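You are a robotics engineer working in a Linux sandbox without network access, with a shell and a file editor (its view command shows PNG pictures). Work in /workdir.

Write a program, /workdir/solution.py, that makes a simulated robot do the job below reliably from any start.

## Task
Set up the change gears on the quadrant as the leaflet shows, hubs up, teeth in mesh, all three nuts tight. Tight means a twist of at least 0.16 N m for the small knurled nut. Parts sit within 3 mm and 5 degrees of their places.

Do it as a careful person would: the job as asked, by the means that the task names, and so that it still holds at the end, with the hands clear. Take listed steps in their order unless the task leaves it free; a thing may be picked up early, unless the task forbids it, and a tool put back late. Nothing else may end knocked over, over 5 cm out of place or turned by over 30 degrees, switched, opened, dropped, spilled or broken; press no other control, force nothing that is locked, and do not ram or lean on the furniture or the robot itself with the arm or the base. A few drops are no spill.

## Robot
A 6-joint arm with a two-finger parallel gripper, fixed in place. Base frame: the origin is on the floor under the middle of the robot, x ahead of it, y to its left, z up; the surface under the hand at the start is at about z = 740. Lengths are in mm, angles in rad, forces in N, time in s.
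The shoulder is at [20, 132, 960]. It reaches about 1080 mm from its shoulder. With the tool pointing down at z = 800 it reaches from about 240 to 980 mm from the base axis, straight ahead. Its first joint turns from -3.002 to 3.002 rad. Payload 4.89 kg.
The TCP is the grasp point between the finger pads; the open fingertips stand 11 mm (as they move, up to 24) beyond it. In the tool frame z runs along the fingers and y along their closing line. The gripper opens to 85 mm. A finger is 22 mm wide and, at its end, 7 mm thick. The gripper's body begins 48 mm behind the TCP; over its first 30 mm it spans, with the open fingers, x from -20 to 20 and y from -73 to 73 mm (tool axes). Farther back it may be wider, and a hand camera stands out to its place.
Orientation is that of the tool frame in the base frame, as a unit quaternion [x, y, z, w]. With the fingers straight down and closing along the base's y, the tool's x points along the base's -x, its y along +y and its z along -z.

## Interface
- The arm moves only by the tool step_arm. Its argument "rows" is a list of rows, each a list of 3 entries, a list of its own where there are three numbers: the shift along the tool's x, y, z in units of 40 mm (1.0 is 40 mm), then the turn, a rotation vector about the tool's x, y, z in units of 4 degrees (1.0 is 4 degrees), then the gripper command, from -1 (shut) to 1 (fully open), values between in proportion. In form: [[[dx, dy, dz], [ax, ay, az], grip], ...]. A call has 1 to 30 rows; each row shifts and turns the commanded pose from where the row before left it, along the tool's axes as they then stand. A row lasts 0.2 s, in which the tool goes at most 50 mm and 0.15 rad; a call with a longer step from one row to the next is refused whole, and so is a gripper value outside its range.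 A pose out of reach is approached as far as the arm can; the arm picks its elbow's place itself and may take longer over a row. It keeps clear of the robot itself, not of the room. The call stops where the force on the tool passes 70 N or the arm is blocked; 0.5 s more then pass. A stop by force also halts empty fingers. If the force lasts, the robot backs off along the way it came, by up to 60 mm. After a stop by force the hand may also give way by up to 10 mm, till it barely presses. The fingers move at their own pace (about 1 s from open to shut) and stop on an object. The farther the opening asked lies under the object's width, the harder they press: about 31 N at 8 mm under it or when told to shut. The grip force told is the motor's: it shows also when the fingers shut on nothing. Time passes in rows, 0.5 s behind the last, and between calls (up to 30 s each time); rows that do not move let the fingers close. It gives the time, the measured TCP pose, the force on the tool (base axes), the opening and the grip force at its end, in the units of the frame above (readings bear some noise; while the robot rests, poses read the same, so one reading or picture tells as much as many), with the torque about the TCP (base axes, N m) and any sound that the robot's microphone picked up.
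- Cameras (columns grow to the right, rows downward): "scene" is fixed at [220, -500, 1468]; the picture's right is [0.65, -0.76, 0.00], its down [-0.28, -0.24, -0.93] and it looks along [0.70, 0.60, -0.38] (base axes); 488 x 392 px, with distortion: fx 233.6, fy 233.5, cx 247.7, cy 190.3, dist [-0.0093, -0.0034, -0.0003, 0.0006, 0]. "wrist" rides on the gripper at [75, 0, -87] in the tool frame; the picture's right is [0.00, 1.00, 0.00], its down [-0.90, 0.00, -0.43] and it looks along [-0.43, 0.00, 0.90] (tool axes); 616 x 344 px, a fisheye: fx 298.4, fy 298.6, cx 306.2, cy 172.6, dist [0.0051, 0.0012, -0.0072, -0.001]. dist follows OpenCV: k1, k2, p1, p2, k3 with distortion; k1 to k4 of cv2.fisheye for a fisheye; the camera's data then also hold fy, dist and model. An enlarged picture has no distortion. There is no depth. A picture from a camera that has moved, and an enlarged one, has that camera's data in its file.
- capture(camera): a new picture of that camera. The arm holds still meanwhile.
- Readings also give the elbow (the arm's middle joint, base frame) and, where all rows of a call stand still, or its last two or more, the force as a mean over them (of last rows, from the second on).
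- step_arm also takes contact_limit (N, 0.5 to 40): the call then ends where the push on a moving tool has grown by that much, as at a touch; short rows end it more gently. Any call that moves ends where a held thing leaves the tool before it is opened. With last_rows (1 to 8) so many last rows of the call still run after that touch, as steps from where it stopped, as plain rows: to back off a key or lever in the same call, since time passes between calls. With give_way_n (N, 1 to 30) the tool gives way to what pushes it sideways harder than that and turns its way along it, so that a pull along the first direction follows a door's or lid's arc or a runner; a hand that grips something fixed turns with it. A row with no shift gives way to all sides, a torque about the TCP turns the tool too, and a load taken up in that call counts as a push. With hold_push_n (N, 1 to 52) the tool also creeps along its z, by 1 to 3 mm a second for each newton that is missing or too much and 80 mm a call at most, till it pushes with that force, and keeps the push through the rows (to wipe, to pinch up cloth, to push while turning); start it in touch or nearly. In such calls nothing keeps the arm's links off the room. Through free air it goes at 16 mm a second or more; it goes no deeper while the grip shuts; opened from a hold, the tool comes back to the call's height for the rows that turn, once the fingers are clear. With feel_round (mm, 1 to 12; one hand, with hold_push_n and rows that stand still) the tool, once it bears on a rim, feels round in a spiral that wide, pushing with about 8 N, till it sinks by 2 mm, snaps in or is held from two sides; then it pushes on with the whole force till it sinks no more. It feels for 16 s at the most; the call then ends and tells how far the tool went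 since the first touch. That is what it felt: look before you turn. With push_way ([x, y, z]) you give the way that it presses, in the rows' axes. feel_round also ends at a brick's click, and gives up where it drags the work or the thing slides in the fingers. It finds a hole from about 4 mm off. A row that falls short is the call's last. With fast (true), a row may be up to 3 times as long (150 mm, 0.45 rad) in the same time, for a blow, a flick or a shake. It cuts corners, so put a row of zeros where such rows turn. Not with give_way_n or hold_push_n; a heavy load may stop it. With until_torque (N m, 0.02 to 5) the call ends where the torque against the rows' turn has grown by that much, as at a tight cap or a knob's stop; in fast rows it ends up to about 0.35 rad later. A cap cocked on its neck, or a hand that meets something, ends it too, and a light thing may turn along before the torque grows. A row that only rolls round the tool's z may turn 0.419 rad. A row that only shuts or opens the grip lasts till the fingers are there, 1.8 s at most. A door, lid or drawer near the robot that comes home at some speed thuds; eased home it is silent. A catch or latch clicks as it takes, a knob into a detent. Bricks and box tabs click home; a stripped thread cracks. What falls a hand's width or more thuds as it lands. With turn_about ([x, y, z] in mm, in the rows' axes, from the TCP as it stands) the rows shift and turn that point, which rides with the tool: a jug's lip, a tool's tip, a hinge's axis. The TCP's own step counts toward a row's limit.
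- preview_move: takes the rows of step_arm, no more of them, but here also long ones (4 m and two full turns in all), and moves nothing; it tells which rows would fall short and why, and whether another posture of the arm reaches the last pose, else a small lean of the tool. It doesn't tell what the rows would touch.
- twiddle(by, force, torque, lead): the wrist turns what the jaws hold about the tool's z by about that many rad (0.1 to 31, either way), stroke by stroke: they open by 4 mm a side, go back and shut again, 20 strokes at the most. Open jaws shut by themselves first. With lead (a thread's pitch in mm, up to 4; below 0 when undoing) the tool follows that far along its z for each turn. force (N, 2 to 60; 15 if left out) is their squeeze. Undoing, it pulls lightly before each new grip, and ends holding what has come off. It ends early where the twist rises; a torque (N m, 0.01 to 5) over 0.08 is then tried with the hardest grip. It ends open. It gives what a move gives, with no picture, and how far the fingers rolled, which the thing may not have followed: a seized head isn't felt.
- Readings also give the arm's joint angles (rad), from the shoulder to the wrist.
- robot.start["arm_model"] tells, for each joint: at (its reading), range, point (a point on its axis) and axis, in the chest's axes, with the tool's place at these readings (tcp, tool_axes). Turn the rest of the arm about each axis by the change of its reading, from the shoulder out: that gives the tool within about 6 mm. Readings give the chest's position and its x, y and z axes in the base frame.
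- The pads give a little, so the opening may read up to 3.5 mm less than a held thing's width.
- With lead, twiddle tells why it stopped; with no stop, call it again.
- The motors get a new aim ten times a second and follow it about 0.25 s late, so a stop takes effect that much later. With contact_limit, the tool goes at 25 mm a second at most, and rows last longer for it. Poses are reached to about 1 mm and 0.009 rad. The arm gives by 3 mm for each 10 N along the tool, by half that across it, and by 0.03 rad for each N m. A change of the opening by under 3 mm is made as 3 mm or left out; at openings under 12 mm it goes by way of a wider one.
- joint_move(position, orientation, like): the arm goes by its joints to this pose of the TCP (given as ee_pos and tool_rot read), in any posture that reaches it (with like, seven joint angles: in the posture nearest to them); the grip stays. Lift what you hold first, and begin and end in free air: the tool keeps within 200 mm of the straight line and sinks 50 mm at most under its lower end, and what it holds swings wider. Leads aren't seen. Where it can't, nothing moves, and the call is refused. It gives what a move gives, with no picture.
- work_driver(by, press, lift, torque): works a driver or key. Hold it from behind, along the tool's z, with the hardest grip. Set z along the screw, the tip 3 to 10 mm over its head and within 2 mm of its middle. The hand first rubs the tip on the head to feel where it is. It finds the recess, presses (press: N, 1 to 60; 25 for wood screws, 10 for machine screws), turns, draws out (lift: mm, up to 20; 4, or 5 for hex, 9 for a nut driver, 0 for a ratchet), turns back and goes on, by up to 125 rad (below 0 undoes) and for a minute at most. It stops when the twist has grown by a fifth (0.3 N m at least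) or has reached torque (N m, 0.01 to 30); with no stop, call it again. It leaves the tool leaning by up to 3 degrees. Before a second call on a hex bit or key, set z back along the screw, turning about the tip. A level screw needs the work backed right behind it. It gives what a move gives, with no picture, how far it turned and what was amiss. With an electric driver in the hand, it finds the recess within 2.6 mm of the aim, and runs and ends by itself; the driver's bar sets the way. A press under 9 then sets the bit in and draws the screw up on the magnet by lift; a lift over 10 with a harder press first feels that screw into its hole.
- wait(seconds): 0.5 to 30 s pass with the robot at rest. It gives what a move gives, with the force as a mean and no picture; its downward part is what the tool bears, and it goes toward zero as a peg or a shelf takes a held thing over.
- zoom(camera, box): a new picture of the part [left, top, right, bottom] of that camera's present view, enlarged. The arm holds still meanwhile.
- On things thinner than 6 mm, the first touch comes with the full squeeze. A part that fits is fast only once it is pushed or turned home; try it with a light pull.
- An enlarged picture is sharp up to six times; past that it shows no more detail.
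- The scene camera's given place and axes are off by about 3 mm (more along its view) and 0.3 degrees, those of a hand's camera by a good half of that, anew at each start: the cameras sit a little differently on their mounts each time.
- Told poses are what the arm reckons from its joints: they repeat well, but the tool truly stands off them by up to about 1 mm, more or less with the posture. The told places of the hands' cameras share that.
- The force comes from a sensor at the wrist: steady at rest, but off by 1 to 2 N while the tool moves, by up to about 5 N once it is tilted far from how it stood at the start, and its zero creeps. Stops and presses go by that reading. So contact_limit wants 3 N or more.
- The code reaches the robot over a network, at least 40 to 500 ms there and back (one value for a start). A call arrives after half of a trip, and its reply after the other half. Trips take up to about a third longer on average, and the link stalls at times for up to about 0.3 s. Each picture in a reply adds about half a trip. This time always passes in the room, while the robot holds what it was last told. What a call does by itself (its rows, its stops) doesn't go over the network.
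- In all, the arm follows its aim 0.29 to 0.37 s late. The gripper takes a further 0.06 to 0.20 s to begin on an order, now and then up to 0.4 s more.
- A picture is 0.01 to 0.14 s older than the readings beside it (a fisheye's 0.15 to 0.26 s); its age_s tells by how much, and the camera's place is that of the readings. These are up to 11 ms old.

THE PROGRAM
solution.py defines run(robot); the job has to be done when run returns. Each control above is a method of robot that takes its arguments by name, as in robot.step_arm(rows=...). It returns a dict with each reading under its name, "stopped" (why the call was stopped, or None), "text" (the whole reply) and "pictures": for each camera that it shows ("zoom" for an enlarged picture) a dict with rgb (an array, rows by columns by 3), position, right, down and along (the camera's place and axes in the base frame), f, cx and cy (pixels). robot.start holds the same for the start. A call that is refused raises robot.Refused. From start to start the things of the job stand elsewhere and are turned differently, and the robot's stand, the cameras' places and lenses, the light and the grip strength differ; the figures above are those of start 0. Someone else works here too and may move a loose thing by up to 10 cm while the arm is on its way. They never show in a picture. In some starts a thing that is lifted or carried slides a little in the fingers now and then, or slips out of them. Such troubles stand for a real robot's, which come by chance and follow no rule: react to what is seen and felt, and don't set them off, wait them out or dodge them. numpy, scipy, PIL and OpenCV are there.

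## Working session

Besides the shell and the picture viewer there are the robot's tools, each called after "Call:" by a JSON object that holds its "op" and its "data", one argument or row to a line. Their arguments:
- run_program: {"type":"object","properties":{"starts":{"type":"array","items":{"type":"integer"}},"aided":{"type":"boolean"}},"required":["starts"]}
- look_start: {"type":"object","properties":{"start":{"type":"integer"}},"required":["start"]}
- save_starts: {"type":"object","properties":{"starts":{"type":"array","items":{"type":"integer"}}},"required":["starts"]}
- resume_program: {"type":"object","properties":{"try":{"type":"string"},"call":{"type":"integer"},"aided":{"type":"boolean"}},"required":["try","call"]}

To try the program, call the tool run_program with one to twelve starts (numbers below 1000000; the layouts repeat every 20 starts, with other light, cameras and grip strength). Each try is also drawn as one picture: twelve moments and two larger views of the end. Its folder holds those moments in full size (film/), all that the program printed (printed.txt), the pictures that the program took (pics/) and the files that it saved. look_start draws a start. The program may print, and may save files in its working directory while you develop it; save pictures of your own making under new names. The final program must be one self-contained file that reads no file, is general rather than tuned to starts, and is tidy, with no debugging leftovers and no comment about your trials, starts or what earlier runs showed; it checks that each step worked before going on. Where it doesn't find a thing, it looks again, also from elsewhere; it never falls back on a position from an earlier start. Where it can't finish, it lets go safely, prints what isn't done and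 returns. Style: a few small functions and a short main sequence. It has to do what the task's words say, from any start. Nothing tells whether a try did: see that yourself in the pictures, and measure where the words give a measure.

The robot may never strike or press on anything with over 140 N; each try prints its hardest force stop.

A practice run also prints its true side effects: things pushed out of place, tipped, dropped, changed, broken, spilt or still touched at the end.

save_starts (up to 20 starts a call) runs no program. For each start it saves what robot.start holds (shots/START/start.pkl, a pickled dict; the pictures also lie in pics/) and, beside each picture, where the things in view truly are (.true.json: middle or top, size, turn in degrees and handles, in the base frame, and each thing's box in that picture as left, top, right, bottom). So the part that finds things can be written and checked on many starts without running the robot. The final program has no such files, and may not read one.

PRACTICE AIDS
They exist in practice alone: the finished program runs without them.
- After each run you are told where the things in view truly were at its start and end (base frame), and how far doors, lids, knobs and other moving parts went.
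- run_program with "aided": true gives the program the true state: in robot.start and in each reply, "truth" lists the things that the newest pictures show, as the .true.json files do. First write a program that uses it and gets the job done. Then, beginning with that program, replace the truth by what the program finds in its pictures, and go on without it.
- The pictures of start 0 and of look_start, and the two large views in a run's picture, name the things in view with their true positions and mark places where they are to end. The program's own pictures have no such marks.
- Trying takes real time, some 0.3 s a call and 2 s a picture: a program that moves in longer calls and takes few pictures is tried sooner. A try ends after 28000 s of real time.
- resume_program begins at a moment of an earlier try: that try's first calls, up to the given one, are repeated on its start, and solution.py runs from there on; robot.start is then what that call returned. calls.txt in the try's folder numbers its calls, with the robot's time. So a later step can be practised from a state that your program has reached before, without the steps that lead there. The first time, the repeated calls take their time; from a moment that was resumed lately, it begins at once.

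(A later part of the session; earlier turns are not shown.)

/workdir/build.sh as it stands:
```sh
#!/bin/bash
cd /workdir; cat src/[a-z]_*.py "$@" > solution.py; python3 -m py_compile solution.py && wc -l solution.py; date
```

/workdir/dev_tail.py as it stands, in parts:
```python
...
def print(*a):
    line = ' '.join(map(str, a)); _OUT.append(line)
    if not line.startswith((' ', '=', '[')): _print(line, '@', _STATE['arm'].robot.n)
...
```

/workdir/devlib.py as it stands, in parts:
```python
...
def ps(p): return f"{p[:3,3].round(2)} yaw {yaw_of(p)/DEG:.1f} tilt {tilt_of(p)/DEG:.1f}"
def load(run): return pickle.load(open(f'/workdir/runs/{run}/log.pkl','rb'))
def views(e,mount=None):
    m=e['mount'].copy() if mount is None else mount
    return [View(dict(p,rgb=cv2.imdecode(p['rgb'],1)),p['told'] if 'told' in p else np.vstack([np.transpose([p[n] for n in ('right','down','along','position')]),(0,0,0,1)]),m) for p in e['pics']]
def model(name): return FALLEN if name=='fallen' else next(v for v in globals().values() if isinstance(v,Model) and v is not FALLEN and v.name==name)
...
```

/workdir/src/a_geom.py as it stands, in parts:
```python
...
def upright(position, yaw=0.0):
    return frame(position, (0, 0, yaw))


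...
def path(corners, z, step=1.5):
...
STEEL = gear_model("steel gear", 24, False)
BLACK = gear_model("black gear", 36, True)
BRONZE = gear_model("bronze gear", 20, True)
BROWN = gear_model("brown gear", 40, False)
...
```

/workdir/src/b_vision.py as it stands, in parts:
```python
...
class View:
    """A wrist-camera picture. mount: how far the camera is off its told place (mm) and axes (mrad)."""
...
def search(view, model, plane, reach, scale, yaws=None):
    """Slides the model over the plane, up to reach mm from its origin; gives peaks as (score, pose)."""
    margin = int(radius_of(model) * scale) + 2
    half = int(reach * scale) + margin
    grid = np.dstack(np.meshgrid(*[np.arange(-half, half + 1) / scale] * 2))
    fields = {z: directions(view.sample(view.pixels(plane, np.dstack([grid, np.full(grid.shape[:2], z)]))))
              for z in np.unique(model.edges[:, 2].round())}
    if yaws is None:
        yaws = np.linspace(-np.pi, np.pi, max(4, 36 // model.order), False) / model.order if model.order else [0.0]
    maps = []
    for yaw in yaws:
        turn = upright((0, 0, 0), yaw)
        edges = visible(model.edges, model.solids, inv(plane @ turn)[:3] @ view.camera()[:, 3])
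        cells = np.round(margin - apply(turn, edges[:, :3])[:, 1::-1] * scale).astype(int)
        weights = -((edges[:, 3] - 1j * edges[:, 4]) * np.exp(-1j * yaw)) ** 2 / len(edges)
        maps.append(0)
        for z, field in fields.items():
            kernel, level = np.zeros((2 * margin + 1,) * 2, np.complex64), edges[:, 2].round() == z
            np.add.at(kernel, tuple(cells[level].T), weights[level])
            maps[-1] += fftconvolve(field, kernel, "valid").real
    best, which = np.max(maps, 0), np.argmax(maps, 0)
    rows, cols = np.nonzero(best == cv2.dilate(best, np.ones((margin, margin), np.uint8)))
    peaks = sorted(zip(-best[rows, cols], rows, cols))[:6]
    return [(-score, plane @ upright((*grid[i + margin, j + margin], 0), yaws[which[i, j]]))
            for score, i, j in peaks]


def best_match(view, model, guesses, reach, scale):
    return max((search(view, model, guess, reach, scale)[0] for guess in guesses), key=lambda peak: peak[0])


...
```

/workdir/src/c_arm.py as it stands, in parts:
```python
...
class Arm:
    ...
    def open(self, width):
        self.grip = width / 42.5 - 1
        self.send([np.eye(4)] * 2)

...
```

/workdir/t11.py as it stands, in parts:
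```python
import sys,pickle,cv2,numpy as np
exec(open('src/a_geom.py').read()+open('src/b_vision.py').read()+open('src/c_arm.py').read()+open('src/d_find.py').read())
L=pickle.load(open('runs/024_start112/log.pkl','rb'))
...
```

Call:
{"op": "run_program", "data": {
  "starts": [143,144,145,146,147,148,149,150,151,152,153,154]
}}

```text
start 143: the program ran to its end; ended at 1303 s after 354 calls; force stops 0; side effects: none; picture: runs/039_start143/film.png
truly, at the start (base frame, mm): keyed sleeve middle [1003.0, -226.0, 764.0], turned 25.0 degrees; bright steel gear middle [940.0, -87.0, 751.0], turned 157.0 degrees; black keyed gear middle [620.0, -447.0, 751.0], turned -81.0 degrees; bronze keyed gear middle [853.0, -149.0, 751.0], turned -54.0 degrees; brown fibre gear middle [603.0, -136.0, 751.0], turned -83.0 degrees; small knurled nut middle [530.0, -550.0, 746.0], turned -177.0 degrees; small knurled nut middle [529.0, -412.0, 746.0], turned 115.0 degrees; small knurled nut middle [785.0, -333.0, 746.0], turned -63.0 degrees
truly, at the end (base frame, mm): bright steel gear middle [697.0, -250.0, 779.0], turned 115.0 degrees; black keyed gear middle [672.0, -304.0, 779.0], turned -14.0 degrees; bronze keyed gear middle [672.0, -304.0, 801.0], turned -14.0 degrees; brown fibre gear middle [618.0, -331.0, 801.0], turned -110.0 degrees; small knurled nut middle [618.0, -331.0, 819.0], turned -166.0 degrees; small knurled nut middle [672.0, -304.0, 819.0], turned 155.0 degrees; small knurled nut middle [697.0, -249.0, 797.0], turned -50.0 degrees; leaflet middle [868.0, -518.0, 873.0], turned -139.0 degrees
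The gears are set up.

start 144: the program ran to its end; ended at 1097 s after 303 calls; force stops 0; side effects: none; picture: runs/039_start144/film.png
truly, at the start (base frame, mm): keyed sleeve middle [730.0, -135.0, 764.0], turned -170.0 degrees; bright steel gear middle [631.0, -289.0, 751.0], turned 31.0 degrees; black keyed gear middle [459.0, -427.0, 751.0], turned 102.0 degrees; bronze keyed gear middle [869.0, -238.0, 751.0], turned -50.0 degrees; brown fibre gear middle [823.0, -85.0, 751.0], turned 89.0 degrees; small knurled nut middle [656.0, -216.0, 746.0], turned -156.0 degrees; small knurled nut middle [678.0, -443.0, 746.0], turned 9.0 degrees; small knurled nut middle [660.0, -682.0, 746.0], turned 128.0 degrees
truly, at the end (base frame, mm): bright steel gear middle [697.0, -320.0, 779.0], turned 15.0 degrees; black keyed gear middle [672.0, -375.0, 779.0], turned 163.0 degrees; bronze keyed gear middle [672.0, -375.0, 801.0], turned 163.0 degrees; brown fibre gear middle [618.0, -403.0, 801.0], turned 44.0 degrees; small knurled nut middle [672.0, -375.0, 819.0], turned -172.0 degrees; small knurled nut middle [697.0, -320.0, 797.0], turned 37.0 degrees; small knurled nut middle [618.0, -402.0, 819.0], turned 136.0 degrees; leaflet middle [934.0, -511.0, 873.0], turned -131.0 degrees
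The gears are set up.

start 145: the program ran to its end; ended at 1701 s after 329 calls; force stops 0; side effects: none; picture: runs/039_start145/film.png
truly, at the start (base frame, mm): keyed sleeve middle [535.0, -204.0, 764.0], turned 115.0 degrees; bright steel gear middle [790.0, -411.0, 751.0], turned -95.0 degrees; black keyed gear middle [484.0, -537.0, 751.0], turned -10.0 degrees; bronze keyed gear middle [639.0, -204.0, 751.0], turned -71.0 degrees; brown fibre gear middle [955.0, -228.0, 751.0], turned 149.0 degrees; small knurled nut middle [557.0, -405.0, 746.0], turned 152.0 degrees; small knurled nut middle [647.0, -483.0, 746.0], turned 99.0 degrees; small knurled nut middle [747.0, -482.0, 746.0], turned -119.0 degrees
truly, at the end (base frame, mm): bright steel gear middle [733.0, -285.0, 779.0], turned -109.0 degrees; black keyed gear middle [708.0, -340.0, 779.0], turned 116.0 degrees; bronze keyed gear middle [707.0, -340.0, 801.0], turned 116.0 degrees; brown fibre gear middle [654.0, -367.0, 801.0], turned 139.0 degrees; small knurled nut middle [653.0, -367.0, 819.0], turned 148.0 degrees; small knurled nut middle [733.0, -285.0, 797.0], turned 139.0 degrees; small knurled nut middle [707.0, -339.0, 819.0], turned -84.0 degrees; leaflet middle [822.0, -643.0, 873.0], turned -142.0 degrees
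The gears are set up.

start 146: the program ran to its end; ended at 1172 s after 293 calls; force stops 0; side effects: none; picture: runs/039_start146/film.png
truly, at the start (base frame, mm): keyed sleeve middle [647.0, 408.0, 764.0], turned 14.0 degrees; bright steel gear middle [578.0, 411.0, 751.0], turned -92.0 degrees; black keyed gear middle [777.0, -27.0, 751.0], turned -177.0 degrees; bronze keyed gear middle [757.0, 345.0, 751.0], turned -117.0 degrees; brown fibre gear middle [677.0, 495.0, 751.0], turned -178.0 degrees; small knurled nut middle [722.0, 279.0, 746.0], turned 23.0 degrees; small knurled nut middle [508.0, -17.0, 746.0], turned -105.0 degrees; small knurled nut middle [785.0, 116.0, 746.0], turned -159.0 degrees
truly, at the end (base frame, mm): bright steel gear middle [619.0, 267.0, 779.0], turned -130.0 degrees; black keyed gear middle [640.0, 210.0, 779.0], turned 4.0 degrees; bronze keyed gear middle [640.0, 210.0, 801.0], turned 4.0 degrees; brown fibre gear middle [621.0, 153.0, 801.0], turned 146.0 degrees; small knurled nut middle [619.0, 267.0, 797.0], turned 33.0 degrees; small knurled nut middle [621.0, 153.0, 819.0], turned -85.0 degrees; small knurled nut middle [640.0, 210.0, 819.0], turned -155.0 degrees; leaflet middle [962.0, 248.0, 873.0], turned -91.0 degrees
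The gears are set up.

start 147: the program ran to its end; ended at 1536 s after 421 calls; force stops 0; side effects: none; picture: runs/039_start147/film.png
truly, at the start (base frame, mm): keyed sleeve middle [539.0, -217.0, 764.0], turned 87.0 degrees; bright steel gear middle [722.0, -311.0, 751.0], turned 43.0 degrees; black keyed gear middle [614.0, -500.0, 751.0], turned -164.0 degrees; bronze keyed gear middle [757.0, -420.0, 751.0], turned 125.0 degrees; brown fibre gear middle [957.0, -132.0, 751.0], turned 118.0 degrees; small knurled nut middle [584.0, -245.0, 746.0], turned -55.0 degrees; small knurled nut middle [460.0, -571.0, 746.0], turned -156.0 degrees; small knurled nut middle [512.0, -696.0, 746.0], turned 33.0 degrees
truly, at the end (base frame, mm): bright steel gear middle [626.0, -320.0, 779.0], turned -5.0 degrees; black keyed gear middle [601.0, -375.0, 779.0], turned 117.0 degrees; bronze keyed gear middle [601.0, -375.0, 801.0], turned 117.0 degrees; brown fibre gear middle [547.0, -402.0, 801.0], turned 76.0 degrees; small knurled nut middle [626.0, -320.0, 797.0], turned -60.0 degrees; small knurled nut middle [601.0, -375.0, 819.0], turned -125.0 degrees; small knurled nut middle [547.0, -402.0, 819.0], turned 70.0 degrees; leaflet middle [794.0, -626.0, 873.0], turned -141.0 degrees
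bronze gear: it has been moved
first nut: the arm did not get through (stopped in row 5: the held thing left the tool; the commanded pose is now the measured one)
third nut: the arm did not get through (stopped in row 5: the held thing left the tool; the commanded pose is now the measured one)
third nut: the arm did not get through (stopped in row 5: the held thing left the tool; the commanded pose is now the measured one)
The gears are set up.

start 148: the program ran to its end; ended at 1502 s after 382 calls; force stops 0; side effects: none; picture: runs/039_start148/film.png
truly, at the start (base frame, mm): keyed sleeve middle [586.0, -155.0, 764.0], turned -148.0 degrees; bright steel gear middle [859.0, -228.0, 751.0], turned -37.0 degrees; black keyed gear middle [665.0, -519.0, 751.0], turned -5.0 degrees; bronze keyed gear middle [978.0, -189.0, 751.0], turned -122.0 degrees; brown fibre gear middle [841.0, -360.0, 751.0], turned -94.0 degrees; small knurled nut middle [506.0, -504.0, 746.0], turned 179.0 degrees; small knurled nut middle [572.0, -286.0, 746.0], turned -54.0 degrees; small knurled nut middle [534.0, -578.0, 746.0], turned 30.0 degrees
truly, at the end (base frame, mm): bright steel gear middle [733.0, -285.0, 779.0], turned -64.0 degrees; black keyed gear middle [707.0, -339.0, 779.0], turned 156.0 degrees; bronze keyed gear middle [707.0, -339.0, 801.0], turned 156.0 degrees; brown fibre gear middle [653.0, -367.0, 801.0], turned -114.0 degrees; small knurled nut middle [653.0, -367.0, 819.0], turned -164.0 degrees; small knurled nut middle [707.0, -339.0, 819.0], turned -41.0 degrees; small knurled nut middle [733.0, -285.0, 797.0], turned 47.0 degrees; leaflet middle [931.0, -566.0, 873.0], turned -130.0 degrees
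black gear: the arm did not get through (stopped in row 5: the held thing left the tool; the commanded pose is now the measured one)
black gear: it has been moved
second nut: the arm did not get through (stopped in row 5: the held thing left the tool; the commanded pose is now the measured one)
The gears are set up.

start 149: the program ran to its end; ended at 1651 s after 362 calls; force stops 0; side effects: none; picture: runs/039_start149/film.png
truly, at the start (base frame, mm): keyed sleeve middle [486.0, -141.0, 764.0], turned -134.0 degrees; bright steel gear middle [771.0, -339.0, 751.0], turned 24.0 degrees; black keyed gear middle [570.0, -527.0, 751.0], turned 45.0 degrees; bronze keyed gear middle [623.0, -7.0, 751.0], turned -135.0 degrees; brown fibre gear middle [925.0, -147.0, 751.0], turned 62.0 degrees; small knurled nut middle [634.0, -475.0, 746.0], turned -42.0 degrees; small knurled nut middle [370.0, -430.0, 746.0], turned -111.0 degrees; small knurled nut middle [419.0, -527.0, 746.0], turned -173.0 degrees
truly, at the end (base frame, mm): bright steel gear middle [662.0, -285.0, 779.0], turned 5.0 degrees; black keyed gear middle [637.0, -340.0, 779.0], turned 160.0 degrees; bronze keyed gear middle [636.0, -340.0, 801.0], turned 160.0 degrees; brown fibre gear middle [583.0, -367.0, 801.0], turned 27.0 degrees; small knurled nut middle [662.0, -285.0, 797.0], turned -16.0 degrees; small knurled nut middle [636.0, -339.0, 819.0], turned -79.0 degrees; small knurled nut middle [583.0, -367.0, 819.0], turned -142.0 degrees; leaflet middle [766.0, -626.0, 873.0], turned -133.0 degrees
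sleeve: the arm did not get through (stopped in row 7: the held thing left the tool; the commanded pose is now the measured one)
second nut: the arm did not get through (stopped in row 5: the held thing left the tool; the commanded pose is now the measured one)
The gears are set up.

start 150: the program ran to its end; ended at 1250 s after 324 calls; force stops 0; side effects: none; picture: runs/039_start150/film.png
truly, at the start (base frame, mm): keyed sleeve middle [554.0, -297.0, 764.0], turned 30.0 degrees; bright steel gear middle [781.0, -413.0, 751.0], turned -107.0 degrees; black keyed gear middle [727.0, -513.0, 751.0], turned 75.0 degrees; bronze keyed gear middle [905.0, -310.0, 751.0], turned 123.0 degrees; brown fibre gear middle [785.0, -157.0, 751.0], turned -104.0 degrees; small knurled nut middle [825.0, -353.0, 746.0], turned 9.0 degrees; small knurled nut middle [556.0, -465.0, 746.0], turned -177.0 degrees; small knurled nut middle [450.0, -643.0, 746.0], turned -96.0 degrees
truly, at the end (base frame, mm): bright steel gear middle [697.0, -320.0, 779.0], turned -125.0 degrees; black keyed gear middle [672.0, -375.0, 779.0], turned -24.0 degrees; bronze keyed gear middle [672.0, -375.0, 801.0], turned -23.0 degrees; brown fibre gear middle [618.0, -403.0, 801.0], turned -133.0 degrees; small knurled nut middle [672.0, -375.0, 819.0], turned 4.0 degrees; small knurled nut middle [618.0, -402.0, 819.0], turned -120.0 degrees; small knurled nut middle [697.0, -320.0, 797.0], turned -50.0 degrees; leaflet middle [859.0, -649.0, 873.0], turned -137.0 degrees
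black gear: the arm did not get through (stopped in row 5: the held thing left the tool; the commanded pose is now the measured one)
The gears are set up.

start 151: the program ran to its end; ended at 1356 s after 308 calls; force stops 0; side effects: none; picture: runs/039_start151/film.png
truly, at the start (base frame, mm): keyed sleeve middle [500.0, 187.0, 764.0], turned 37.0 degrees; bright steel gear middle [750.0, 186.0, 751.0], turned -163.0 degrees; black keyed gear middle [556.0, -177.0, 751.0], turned 99.0 degrees; bronze keyed gear middle [515.0, 547.0, 751.0], turned -131.0 degrees; brown fibre gear middle [817.0, 491.0, 751.0], turned 177.0 degrees; small knurled nut middle [573.0, -69.0, 746.0], turned -73.0 degrees; small knurled nut middle [773.0, 85.0, 746.0], turned -26.0 degrees; small knurled nut middle [457.0, 116.0, 746.0], turned -59.0 degrees
truly, at the end (base frame, mm): bright steel gear middle [619.0, 267.0, 779.0], turned -175.0 degrees; black keyed gear middle [640.0, 210.0, 779.0], turned 35.0 degrees; bronze keyed gear middle [640.0, 210.0, 801.0], turned 35.0 degrees; brown fibre gear middle [621.0, 153.0, 801.0], turned 149.0 degrees; small knurled nut middle [640.0, 210.0, 819.0], turned -45.0 degrees; small knurled nut middle [621.0, 153.0, 819.0], turned -12.0 degrees; small knurled nut middle [619.0, 267.0, 797.0], turned -26.0 degrees; leaflet middle [909.0, 124.0, 873.0], turned -91.0 degrees
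The gears are set up.

start 152: the program ran to its end; ended at 1507 s after 391 calls; force stops 0; side effects: none; picture: runs/039_start152/film.png
truly, at the start (base frame, mm): keyed sleeve middle [503.0, -274.0, 764.0], turned 137.0 degrees; bright steel gear middle [647.0, -4.0, 751.0], turned 149.0 degrees; black keyed gear middle [778.0, -339.0, 751.0], turned 25.0 degrees; bronze keyed gear middle [722.0, -211.0, 751.0], turned -128.0 degrees; brown fibre gear middle [550.0, -193.0, 751.0], turned 57.0 degrees; small knurled nut middle [707.0, -486.0, 746.0], turned 80.0 degrees; small knurled nut middle [356.0, -563.0, 746.0], turned -71.0 degrees; small knurled nut middle [447.0, -426.0, 746.0], turned -103.0 degrees
truly, at the end (base frame, mm): bright steel gear middle [627.0, -320.0, 779.0], turned 115.0 degrees; black keyed gear middle [601.0, -375.0, 779.0], turned 136.0 degrees; bronze keyed gear middle [601.0, -375.0, 801.0], turned 136.0 degrees; brown fibre gear middle [548.0, -402.0, 801.0], turned 40.0 degrees; small knurled nut middle [601.0, -375.0, 819.0], turned 81.0 degrees; small knurled nut middle [547.0, -402.0, 819.0], turned -43.0 degrees; small knurled nut middle [627.0, -320.0, 797.0], turned -97.0 degrees; leaflet middle [803.0, -612.0, 873.0], turned -140.0 degrees
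sleeve: the arm did not get through (stopped in row 5: the held thing left the tool; the commanded pose is now the measured one)
steel gear: the arm did not get through (stopped in row 11: the held thing left the tool; the commanded pose is now the measured one)
steel gear: the grip missed it
black gear: the arm did not get through (stopped in row 5: the held thing left the tool; the commanded pose is now the measured one)
The gears are set up.

start 153: the program ran to its end; ended at 1235 s after 305 calls; force stops 0; side effects: none; picture: runs/039_start153/film.png
truly, at the start (base frame, mm): keyed sleeve middle [802.0, -383.0, 764.0], turned -153.0 degrees; bright steel gear middle [796.0, -81.0, 751.0], turned 142.0 degrees; black keyed gear middle [535.0, -370.0, 751.0], turned -96.0 degrees; bronze keyed gear middle [890.0, -99.0, 751.0], turned 115.0 degrees; brown fibre gear middle [924.0, -288.0, 751.0], turned -162.0 degrees; small knurled nut middle [616.0, -502.0, 746.0], turned 64.0 degrees; small knurled nut middle [656.0, -249.0, 746.0], turned 15.0 degrees; small knurled nut middle [811.0, -459.0, 746.0], turned 20.0 degrees
truly, at the end (base frame, mm): bright steel gear middle [768.0, -249.0, 779.0], turned 105.0 degrees; black keyed gear middle [743.0, -304.0, 779.0], turned 163.0 degrees; bronze keyed gear middle [743.0, -304.0, 801.0], turned 163.0 degrees; brown fibre gear middle [689.0, -331.0, 801.0], turned 179.0 degrees; small knurled nut middle [689.0, -331.0, 819.0], turned 80.0 degrees; small knurled nut middle [768.0, -249.0, 797.0], turned 36.0 degrees; small knurled nut middle [742.0, -304.0, 819.0], turned 30.0 degrees; leaflet middle [909.0, -570.0, 873.0], turned -138.0 degrees
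The gears are set up.

start 154: the program ran to its end; ended at 1300 s after 371 calls; force stops 0; side effects: none; picture: runs/039_start154/film.png
truly, at the start (base frame, mm): keyed sleeve middle [747.0, 73.0, 764.0], turned 45.0 degrees; bright steel gear middle [647.0, 487.0, 751.0], turned -66.0 degrees; black keyed gear middle [754.0, 185.0, 751.0], turned -13.0 degrees; bronze keyed gear middle [502.0, 316.0, 751.0], turned -163.0 degrees; brown fibre gear middle [595.0, 330.0, 751.0], turned 86.0 degrees; small knurled nut middle [491.0, 144.0, 746.0], turned -179.0 degrees; small knurled nut middle [517.0, 98.0, 746.0], turned 75.0 degrees; small knurled nut middle [824.0, -151.0, 746.0], turned 135.0 degrees
truly, at the end (base frame, mm): bright steel gear middle [620.0, 217.0, 779.0], turned 20.0 degrees; black keyed gear middle [640.0, 160.0, 779.0], turned 25.0 degrees; bronze keyed gear middle [640.0, 160.0, 801.0], turned 25.0 degrees; brown fibre gear middle [621.0, 103.0, 801.0], turned 46.0 degrees; small knurled nut middle [619.0, 217.0, 797.0], turned -159.0 degrees; small knurled nut middle [640.0, 160.0, 819.0], turned 91.0 degrees; small knurled nut middle [621.0, 103.0, 819.0], turned 165.0 degrees; leaflet middle [950.0, 155.0, 873.0], turned -96.0 degrees
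steel gear: the arm did not get through (stopped in row 12: the held thing left the tool; the commanded pose is now the measured one)
steel gear: the arm did not get through (stopped in row 5: the held thing left the tool; the commanded pose is now the measured one)
bronze gear: it is not on its seat
The gears are set up.
```

```bash
cd /workdir && for s in 143 144 145 146 147 148 149 150 151 152 153 154; do echo -n "$s: "; awk '$4=="twiddle"{n++; last=NR} last && NR-last>2 && n{printf "%d ", n; n=0} END{print ""}' runs/039_start$s/calls.txt; done; ls runs/039_start154 runs/039_start154/film; ls runs/039_start154/pics | grep png | tr '\n' ' ' | sed 's/_zoom.png//g'; sed -n '165,215p' runs/039_start154/calls.txt | tr '\n' ';'
```

```text
143: 5 5 5 
144: 5 5 5 
145: 9 9 8 
146: 5 5 5 
147: 5 5 5 
148: 5 5 5 
149: 9 7 7 
150: 5 5 5 
151: 7 7 7 
152: 5 5 5 
153: 5 5 5 
154: 5 5 5 
runs/039_start154:
calls.txt
film
film.png
pics
printed.txt
solution.py

runs/039_start154/film:
00_0s.png
01_55s.png
02_85s.png
03_127s.png
04_165s.png
05_268s.png
06_358s.png
07_497s.png
08_614s.png
09_929s.png
10_1130s.png
11_1300s.png
000_scene.png 000_wrist.png 003_wrist.png 006 009 011 013 016 018 020 023 025 027 035 038 041 044 047 050 053 056 059 061 064 068 074 088 090 093 095 098 101 111 114 116 119 121 125 135 137 141 149 152 154 157 159 162 168 181 183 185 187 190 196 209 211 213 215 218 224 237 239 241 244 250 252 254 256 260 262 264 267 272 285 287 289 291 295 300 335 337 340 345 379 381 384 389 165 408.5 s step_arm;166 409.8 s step_arm;167 410.9 s step_arm;168 412.0 s step_arm;169 416.0 s step_arm;170 417.5 s step_arm;171 420.1 s step_arm;172 421.4 s step_arm;173 423.3 s step_arm;174 424.2 s joint_move;175 426.1 s step_arm;176 426.1 s zoom;177 431.6 s step_arm;178 431.7 s zoom;179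 435.3 s step_arm;180 435.3 s zoom;181 438.7 s step_arm;182 438.7 s zoom;183 441.0 s step_arm;184 445.1 s step_arm;185 445.2 s zoom;186 447.9 s step_arm;187 449.6 s step_arm;188 451.7 s step_arm;189 458.2 s step_arm;190 458.2 s zoom;191 459.9 s step_arm;192 461.2 s step_arm;193 462.3 s step_arm;194 463.3 s step_arm;195 465.2 s step_arm;196 466.3 s step_arm;197 468.6 s step_arm;198 469.9 s step_arm;199 471.7 s step_arm;200 472.6 s joint_move;201 478.5 s step_arm;202 478.5 s zoom;203 482.4 s step_arm;204 482.4 s zoom;205 486.3 s step_arm;206 486.3 s zoom;207 493.1 s step_arm;208 494.2 s step_arm;209 494.2 s zoom;210 495.4 s step_arm;211 497.3 s step_arm;212 498.2 s joint_move;213 503.2 s step_arm;214 503.3 s zoom;215 509.8 s step_arm;
```

View /workdir/runs/039_start154/film.png

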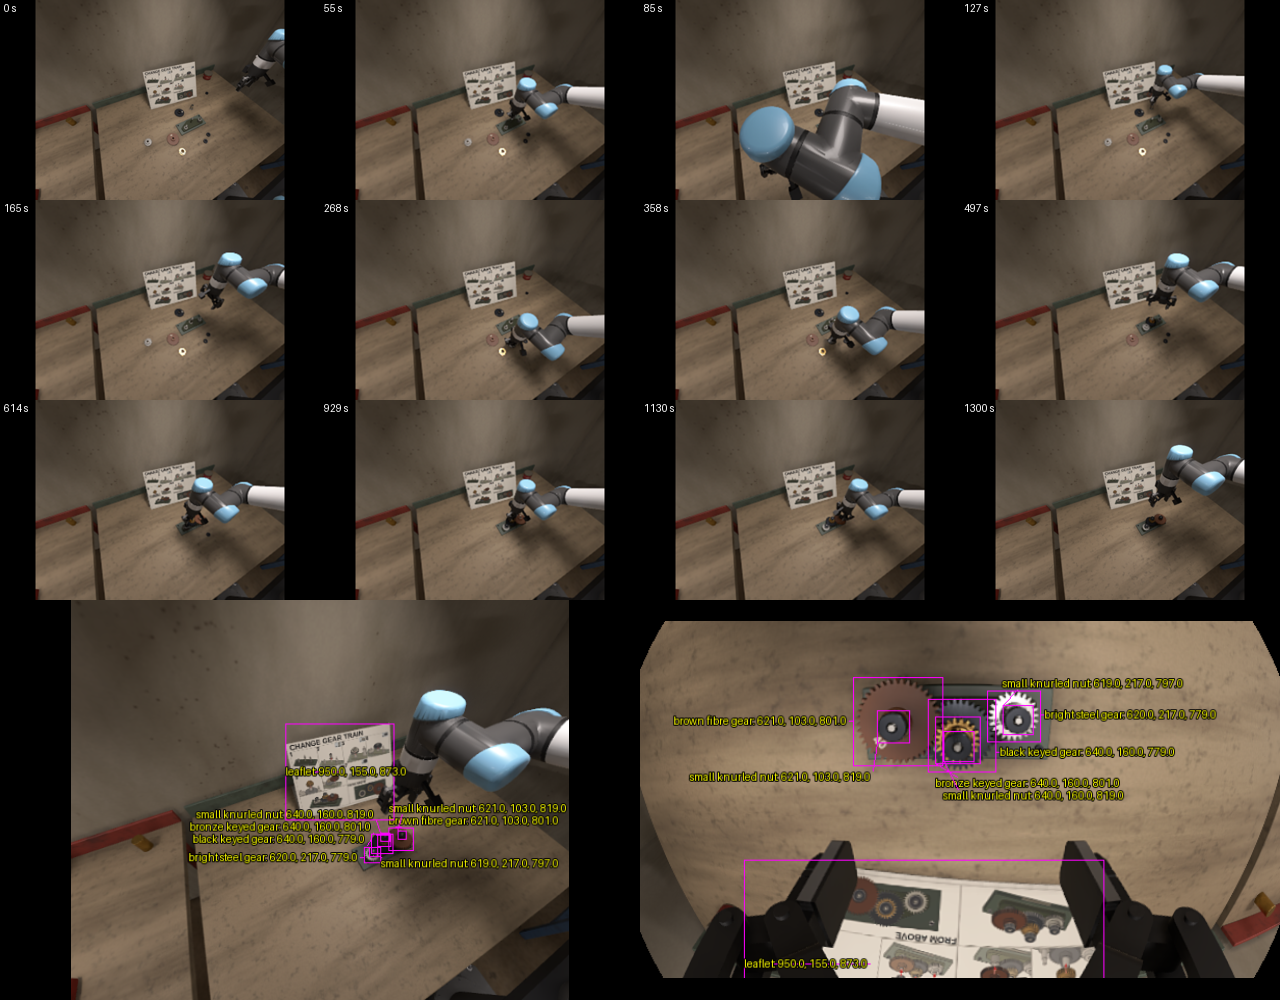

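```bash
cd /workdir && cat mont.py; cat runs/039_start154/pics/237_zoom.json | head -c 600; cat > t12.py <<'E'
from devlib import *
import json
ims=[]
for n in (237,239,241,244,250,252,254,256):
    j=json.load(open(f'runs/039_start154/pics/{n}_zoom.json')); im=cv2.imread(f'runs/039_start154/pics/{n}_zoom.png')
    told=np.vstack([np.transpose([j[k] for k in ('right','down','along','position')]),(0,0,0,1)])
    v=View(dict(j,rgb=im[...,::-1]),told,np.zeros(6))
    s,p=best_match(v,BRONZE,[upright((640,160,z)) for z in np.arange(784,800,1.5)],4,3)
    print(n,round(s,2),ps(p))
    ims.append(cv2.resize(im,(330,330)))
cv2.imwrite('v/a.png',np.vstack([np.hstack(ims[:4]),np.hstack(ims[4:])]))
print(BRONZE.least)
E
python3 t12.py
```

```text
import sys, cv2, numpy as np
def mont(files, out, cols, scale=1.0, labels=None):
    ims=[cv2.imread(f) if isinstance(f,str) else f for f in files]
    ims=[cv2.resize(i,None,fx=scale,fy=scale,interpolation=cv2.INTER_AREA if scale<1 else cv2.INTER_CUBIC) for i in ims]
    h=max(i.shape[0] for i in ims); w=max(i.shape[1] for i in ims)
    rows=(len(ims)+cols-1)//cols
    M=np.zeros((rows*h,cols*w,3),np.uint8)
    for k,i in enumerate(ims):
        r,c=divmod(k,cols); M[r*h:r*h+i.shape[0],c*w:c*w+i.shape[1]]=i
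        l=labels[k] if labels else (files[k].split('/')[-1] if isinstance(files[k],str) else str(k))
        cv2.putText(M,str(l),(c*w+3,r*h+14),0,0.5,(0,255,255),1)
    cv2.imwrite(out,M)
if __name__=='__main__':
    mont(sys.argv[4:],sys.argv[1],int(sys.argv[2]),float(sys.argv[3]))
{"position": [614.4, 93.5, 1026.7], "right": [-0.9399, 0.3415, -0.003], "down": [0.3077, 0.8509, 0.4257], "along": [0.1478, 0.3992, -0.9049], "f": 1479.4, "cx": 306.5, "cy": 460.2, "age_s": 0.208}237 0.37 [638.33 158.   791.5 ] yaw -9.0 tilt 0.0
239 0.56 [638. 159. 790.] yaw -9.0 tilt 0.0
241 0.41 [639.67 161.   790.  ] yaw -9.0 tilt 0.0
244 0.42 [640.67 158.33 791.5 ] yaw -9.0 tilt 0.0
250 0.48 [636.33 160.   794.5 ] yaw -9.0 tilt 0.0
252 0.36 [639.33 157.33 791.5 ] yaw 4.5 tilt 0.0
254 0.54 [638.33 159.67 788.5 ] yaw -9.0 tilt 0.0
256 0.4 [639.67 160.67 790.  ] yaw -9.0 tilt 0.0
0.41500000000000004
```

View /workdir/v/a.png

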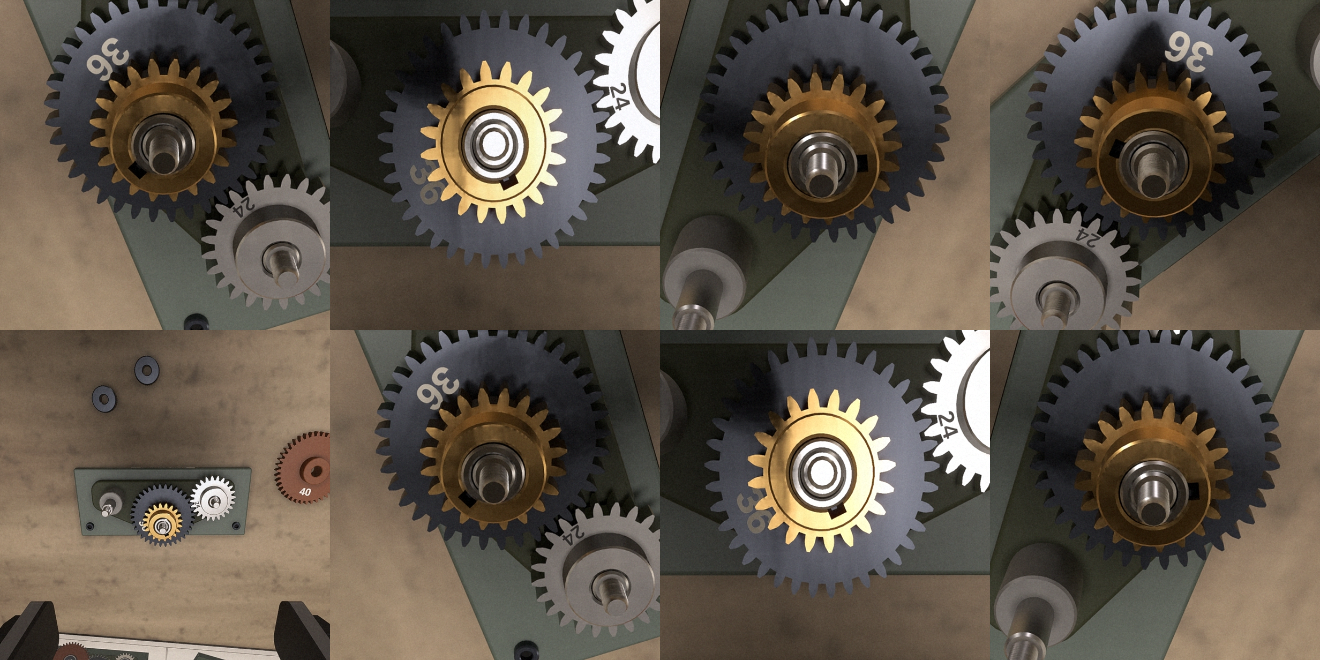

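```bash
cd /workdir && python3 - <<'E'
def sub(p,old,new):
    s=open(p).read(); assert old in s,(p,old); open(p,'w').write(s.replace(old,new))
sub('src/b_vision.py','''    if yaws is None:
        yaws = np.linspace(-np.pi, np.pi, max(4, 36 // model.order), False) / model.order if model.order else [0.0]
    maps = []
''','''    if yaws is None and model.order:
        yaws = np.linspace(-np.pi, np.pi, max(round(2.8 * scale), 36 // model.order), False) / model.order
    elif yaws is None:
        yaws = [0.0]
    maps = []
''')
E
python3 t12.py; nproc; cat > t13.py <<'E'
from devlib import *
from multiprocessing import Pool
def job(run):
    out=[]
    for e in [x for x in load(run) if x['kind']=='scan'][:4]:
        v=views(e)[0]
        for m in (BROWN,BLACK,STEEL,BRONZE):
            old=search(v,m,e['plane'],135,2.0,np.linspace(-np.pi,np.pi,4,False)/m.order); new=search(v,m,e['plane'],135,2.0)
            for s,p in new:
                o=max([a for a,q in old if norm((p-q)[:2,3])<6],default=0)
                if s>m.least-0.06: out.append((run,m.name,round(o-m.least,2),round(s-m.least,2),p[:2,3].round().tolist()))
    return out
runs=[os.path.basename(d) for d in sorted(glob.glob('runs/031_*')+glob.glob('runs/035_*'))]
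R=sum(Pool(4).map(job,runs),[])
for n in ('brown gear','black gear','steel gear','bronze gear'):
    r=[x for x in R if x[1]==n]; print(n,len(r)); print('  ',sorted((float(x[3]),float(x[2])) for x in r)[:24])
pickle.dump(R,open('v/R.pkl','wb'))
E
timeout 560 python3 t13.py
```

```text
237 0.7 [639.   158.33 790.  ] yaw 6.7 tilt 0.0
239 0.91 [638.33 159.67 788.5 ] yaw 6.7 tilt 0.0
241 0.72 [639.33 160.33 788.5 ] yaw 6.7 tilt 0.0
244 0.64 [641.33 158.   793.  ] yaw 6.7 tilt 0.0
250 0.68 [637.33 159.67 791.5 ] yaw 6.7 tilt 0.0
252 0.71 [639.33 158.67 788.5 ] yaw 6.7 tilt 0.0
254 0.93 [638.   159.33 787.  ] yaw 6.7 tilt 0.0
256 0.68 [639.33 160.   788.5 ] yaw 6.7 tilt 0.0
0.41500000000000004
2
brown gear 72
   [(-0.06, -0.07), (-0.06, -0.06), (-0.06, -0.06), (-0.06, -0.06), (-0.06, -0.06), (-0.06, -0.06), (-0.06, -0.06), (-0.06, -0.06), (-0.06, -0.06), (-0.06, -0.06), (-0.06, -0.06), (-0.05, -0.06), (-0.05, -0.06), (-0.05, -0.05), (-0.05, -0.05), (-0.05, -0.05), (-0.05, -0.05), (-0.05, -0.05), (-0.05, -0.05), (-0.04, -0.04), (-0.04, -0.04), (-0.04, -0.04), (-0.04, -0.04), (-0.04, -0.04)]
black gear 76
   [(-0.06, -0.06), (-0.06, -0.06), (-0.06, -0.06), (-0.06, -0.06), (-0.06, -0.06), (-0.06, -0.06), (-0.06, -0.06), (-0.06, -0.06), (-0.06, -0.06), (-0.06, -0.06), (-0.06, -0.06), (-0.06, -0.05), (-0.05, -0.06), (-0.05, -0.05), (-0.05, -0.05), (-0.05, -0.05), (-0.05, -0.05), (-0.05, -0.05), (-0.05, -0.05), (-0.04, -0.05), (-0.04, -0.04), (-0.04, -0.04), (-0.04, -0.04), (-0.04, -0.04)]
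steel gear 42
   [(-0.06, -0.06), (-0.06, -0.06), (-0.06, -0.04), (-0.05, -0.05), (-0.05, -0.05), (-0.05, -0.05), (-0.04, -0.04), (-0.04, -0.04), (-0.04, -0.03), (-0.04, -0.03), (-0.03, -0.04), (-0.03, -0.01), (-0.02, -0.03), (-0.01, -0.04), (-0.01, -0.02), (0.0, -0.01), (0.0, -0.01), (-0.0, -0.01), (-0.0, -0.0), (-0.0, -0.0), (0.01, -0.0), (0.24, 0.36), (0.33, 0.27), (0.33, 0.33)]
bronze gear 47
   [(-0.06, -0.06), (-0.05, -0.05), (-0.05, -0.05), (-0.05, -0.05), (-0.05, -0.05), (-0.04, -0.05), (-0.04, -0.04), (-0.04, -0.04), (-0.03, -0.03), (-0.03, -0.03), (-0.03, -0.03), (-0.03, -0.03), (-0.02, -0.03), (-0.02, -0.02), (-0.02, -0.02), (-0.01, -0.02), (-0.01, -0.01), (0.0, -0.01), (0.0, 0.0), (0.0, 0.0), (0.0, 0.02), (0.01, 0.0), (0.01, 0.01), (0.01, 0.01)]
```

```bash
cd /workdir && python3 - <<'E'
import pickle
R=pickle.load(open('v/R.pkl','rb'))
for n in ('brown gear','black gear','steel gear','bronze gear'):
    r=sorted((float(x[3]),float(x[2])) for x in R if x[1]==n and max(x[2],x[3])>0.02); print(n,r[:12], 'min old',sorted(o for s,o in r)[:8])
E
cat > t14.py <<'E'
import re,glob,collections
S=collections.defaultdict(list)
for f in glob.glob('runs/03[15]_*/out.txt')+glob.glob('runs/015_*/out.txt'):
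    for l in open(f):
        m=re.match(r'  search ([a-z ]+) \[([\d.]+)',l)
        if m: S[m[1]].append(float(m[2]))
for k,v in S.items(): print(k,len(v),sorted(v)[:28])
E
python3 t14.py
```

```text
brown gear [(0.11, 0.11), (0.25, 0.3), (0.26, 0.23), (0.27, 0.19), (0.31, 0.31), (0.32, 0.32), (0.34, 0.3), (0.34, 0.33), (0.35, 0.21), (0.4, 0.4), (0.45, 0.45)] min old [0.11, 0.19, 0.21, 0.23, 0.3, 0.3, 0.31, 0.32]
black gear [(0.03, 0.02), (0.04, 0.04), (0.05, 0.04), (0.06, 0.02), (0.19, 0.05), (0.2, 0.26), (0.21, 0.21), (0.22, 0.22), (0.23, 0.23), (0.26, 0.25), (0.26, 0.26), (0.27, 0.25)] min old [0.02, 0.02, 0.04, 0.04, 0.05, 0.16, 0.18, 0.21]
steel gear [(0.24, 0.36), (0.33, 0.27), (0.33, 0.33), (0.42, 0.42), (0.43, 0.25), (0.43, 0.35), (0.43, 0.43), (0.44, 0.39), (0.44, 0.44), (0.45, 0.36), (0.45, 0.45), (0.45, 0.45)] min old [0.25, 0.25, 0.26, 0.27, 0.28, 0.31, 0.32, 0.33]
bronze gear [(0.09, 0.12), (0.13, 0.1), (0.13, 0.11), (0.13, 0.14), (0.14, 0.15), (0.15, 0.12), (0.15, 0.13), (0.19, 0.25), (0.19, 0.26), (0.21, 0.27), (0.21, 0.27), (0.22, 0.22)] min old [0.1, 0.11, 0.12, 0.12, 0.13, 0.14, 0.15, 0.17]
quadrant 77 [0.28, 0.31, 0.33, 0.36, 0.37, 0.41, 0.42, 0.43, 0.44, 0.45, 0.46, 0.47, 0.49, 0.51, 0.51, 0.53, 0.54, 0.54, 0.54, 0.54, 0.55, 0.55, 0.55, 0.55, 0.56, 0.56, 0.56, 0.56]
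sleeve 171 [0.01, 0.02, 0.07, 0.61, 0.64, 0.64, 0.65, 0.66, 0.67, 0.67, 0.69, 0.69, 0.69, 0.69, 0.7, 0.72, 0.72, 0.72, 0.72, 0.73, 0.74, 0.75, 0.76, 0.76, 0.76, 0.77, 0.77, 0.78]
steel gear 187 [0.02, 0.02, 0.02, 0.02, 0.03, 0.03, 0.05, 0.43, 0.47, 0.49, 0.5, 0.5, 0.5, 0.51, 0.51, 0.52, 0.52, 0.52, 0.53, 0.54, 0.54, 0.54, 0.54, 0.55, 0.55, 0.55, 0.55, 0.55]
black gear 178 [0.03, 0.03, 0.26, 0.43, 0.45, 0.46, 0.46, 0.46, 0.46, 0.47, 0.47, 0.47, 0.47, 0.49, 0.5, 0.5, 0.51, 0.51, 0.51, 0.52, 0.52, 0.53, 0.53, 0.54, 0.54, 0.55, 0.55, 0.55]
bronze gear 198 [0.03, 0.34, 0.4, 0.42, 0.42, 0.42, 0.44, 0.45, 0.45, 0.46, 0.46, 0.47, 0.47, 0.47, 0.47, 0.47, 0.48, 0.48, 0.51, 0.51, 0.52, 0.52, 0.54, 0.54, 0.55, 0.55, 0.55, 0.56]
brown gear 181 [0.28, 0.4, 0.4, 0.4, 0.4, 0.41, 0.41, 0.42, 0.43, 0.44, 0.44, 0.44, 0.45, 0.45, 0.45, 0.46, 0.46, 0.46, 0.46, 0.47, 0.48, 0.48, 0.48, 0.49, 0.49, 0.5, 0.5, 0.5]
nut 384 [0.02, 0.06, 0.06, 0.15, 0.16, 0.16, 0.16, 0.16, 0.16, 0.17, 0.17, 0.18, 0.2, 0.2, 0.2, 0.2, 0.4, 0.41, 0.44, 0.46, 0.56, 0.6, 0.6, 0.62, 0.62, 0.62, 0.63, 0.63]
```

```bash
cd /workdir && for f in runs/015_*/out.txt runs/03[15]_*/out.txt; do echo -n "$(grep 'search quadrant' $f | sed 's/.*quadrant \[\([0-9.]*\).*/\1/' | tr '\n' ' ')/ $(grep 'fit#[01] quadrant' $f | awk '{print $3}' | tr '\n' ' ')| "; done; echo; grep -h "fit#.* nut" runs/03[15]_*/out.txt | wc -l;  grep -h -B1 "in hand" runs/03[15]_*/out.txt runs/015_*/out.txt | grep fit# | awk '{s=($4=="gear")?$5:$3; print s, $2}' | sort -n | head -12 | tr '\n' ';'; echo; grep -h "   key" runs/03[15]_*/out.txt runs/015_*/out.txt | awk '{print $4-$5, $3}' | sort -n | head -14 | tr '\n' ';'; echo; grep -h "nut rise" runs/03[15]_*/out.txt runs/015_*/out.txt | awk '$3<4&&$3>-5{print $3}' | sort -n | sed -n '1p;2p;$p'
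```

```text
0.56 0.85 / 0.46 0.46 | 0.58 0.78 / 0.44 0.44 | 0.56 0.73 / 0.43 0.43 | 0.58 0.81 / 0.47 0.47 | 0.44 0.81 / 0.44 0.45 | 0.57 0.76 / 0.46 0.46 | 0.51 0.71 / 0.43 0.43 | 0.57 0.78 / 0.44 0.44 | 0.54 0.74 / 0.44 0.44 | 0.56 0.8 / 0.45 0.45 | 0.45 0.66 / 0.44 0.44 | 0.37 0.57 0.78 / 0.43 0.43 | 0.31 0.62 0.65 / 0.48 0.48 | 0.53 0.74 / 0.46 0.46 | 0.55 0.81 / 0.46 0.46 | 0.58 0.75 / 0.46 0.46 | 0.54 0.73 / 0.42 0.42 | 0.51 0.56 / 0.46 0.46 | 0.46 0.83 / 0.47 0.47 | 0.56 0.8 / 0.43 0.43 | 0.54 0.82 / 0.43 0.43 | 0.57 0.8 / 0.47 0.47 | 0.58 0.76 / 0.43 0.43 | 0.41 0.77 / 0.46 0.46 | 0.36 0.64 0.63 / 0.49 0.49 | 0.47 0.83 / 0.43 0.43 | 0.55 0.83 / 0.44 0.43 | 0.55 0.82 / 0.43 0.43 | 0.54 0.76 / 0.46 0.46 | 0.59 0.84 / 0.47 0.47 | 0.43 0.66 / 0.46 0.46 | 0.42 0.68 / 0.43 0.43 | 0.28 0.65 0.71 / 0.48 0.48 | 0.33 0.63 0.87 / 0.45 0.45 | 0.55 0.84 / 0.46 0.46 | 0.49 0.63 / 0.42 0.42 | 
217
gear black;gear black;gear black;gear black;gear black;gear black;gear black;gear black;gear black;gear black;gear black;gear black;
-0.27 3;-0.18 2;-0.02 2;0.02 3;0.03 2;0.04 2;0.04 4;0.05 2;0.14 2;0.19 2;0.22 3;0.23 2;0.25 2;0.26 2;
0.43
0.52
1.3
```

```bash
cd /workdir && grep -h -B1 "in hand" runs/03[15]_*/out.txt runs/015_*/out.txt | grep fit# | awk '{s=($3=="gear")?$4:$3; print s, $2}' | sort -n | head -12 | tr '\n' ';'; ./build.sh
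```

```text
0.50 brown;0.68 bronze;0.69 black;0.69 brown;0.69 brown;0.69 steel;0.70 bronze;0.70 steel;0.71 black;0.71 black;0.71 bronze;0.71 brown;960 solution.py
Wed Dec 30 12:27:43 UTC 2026
```

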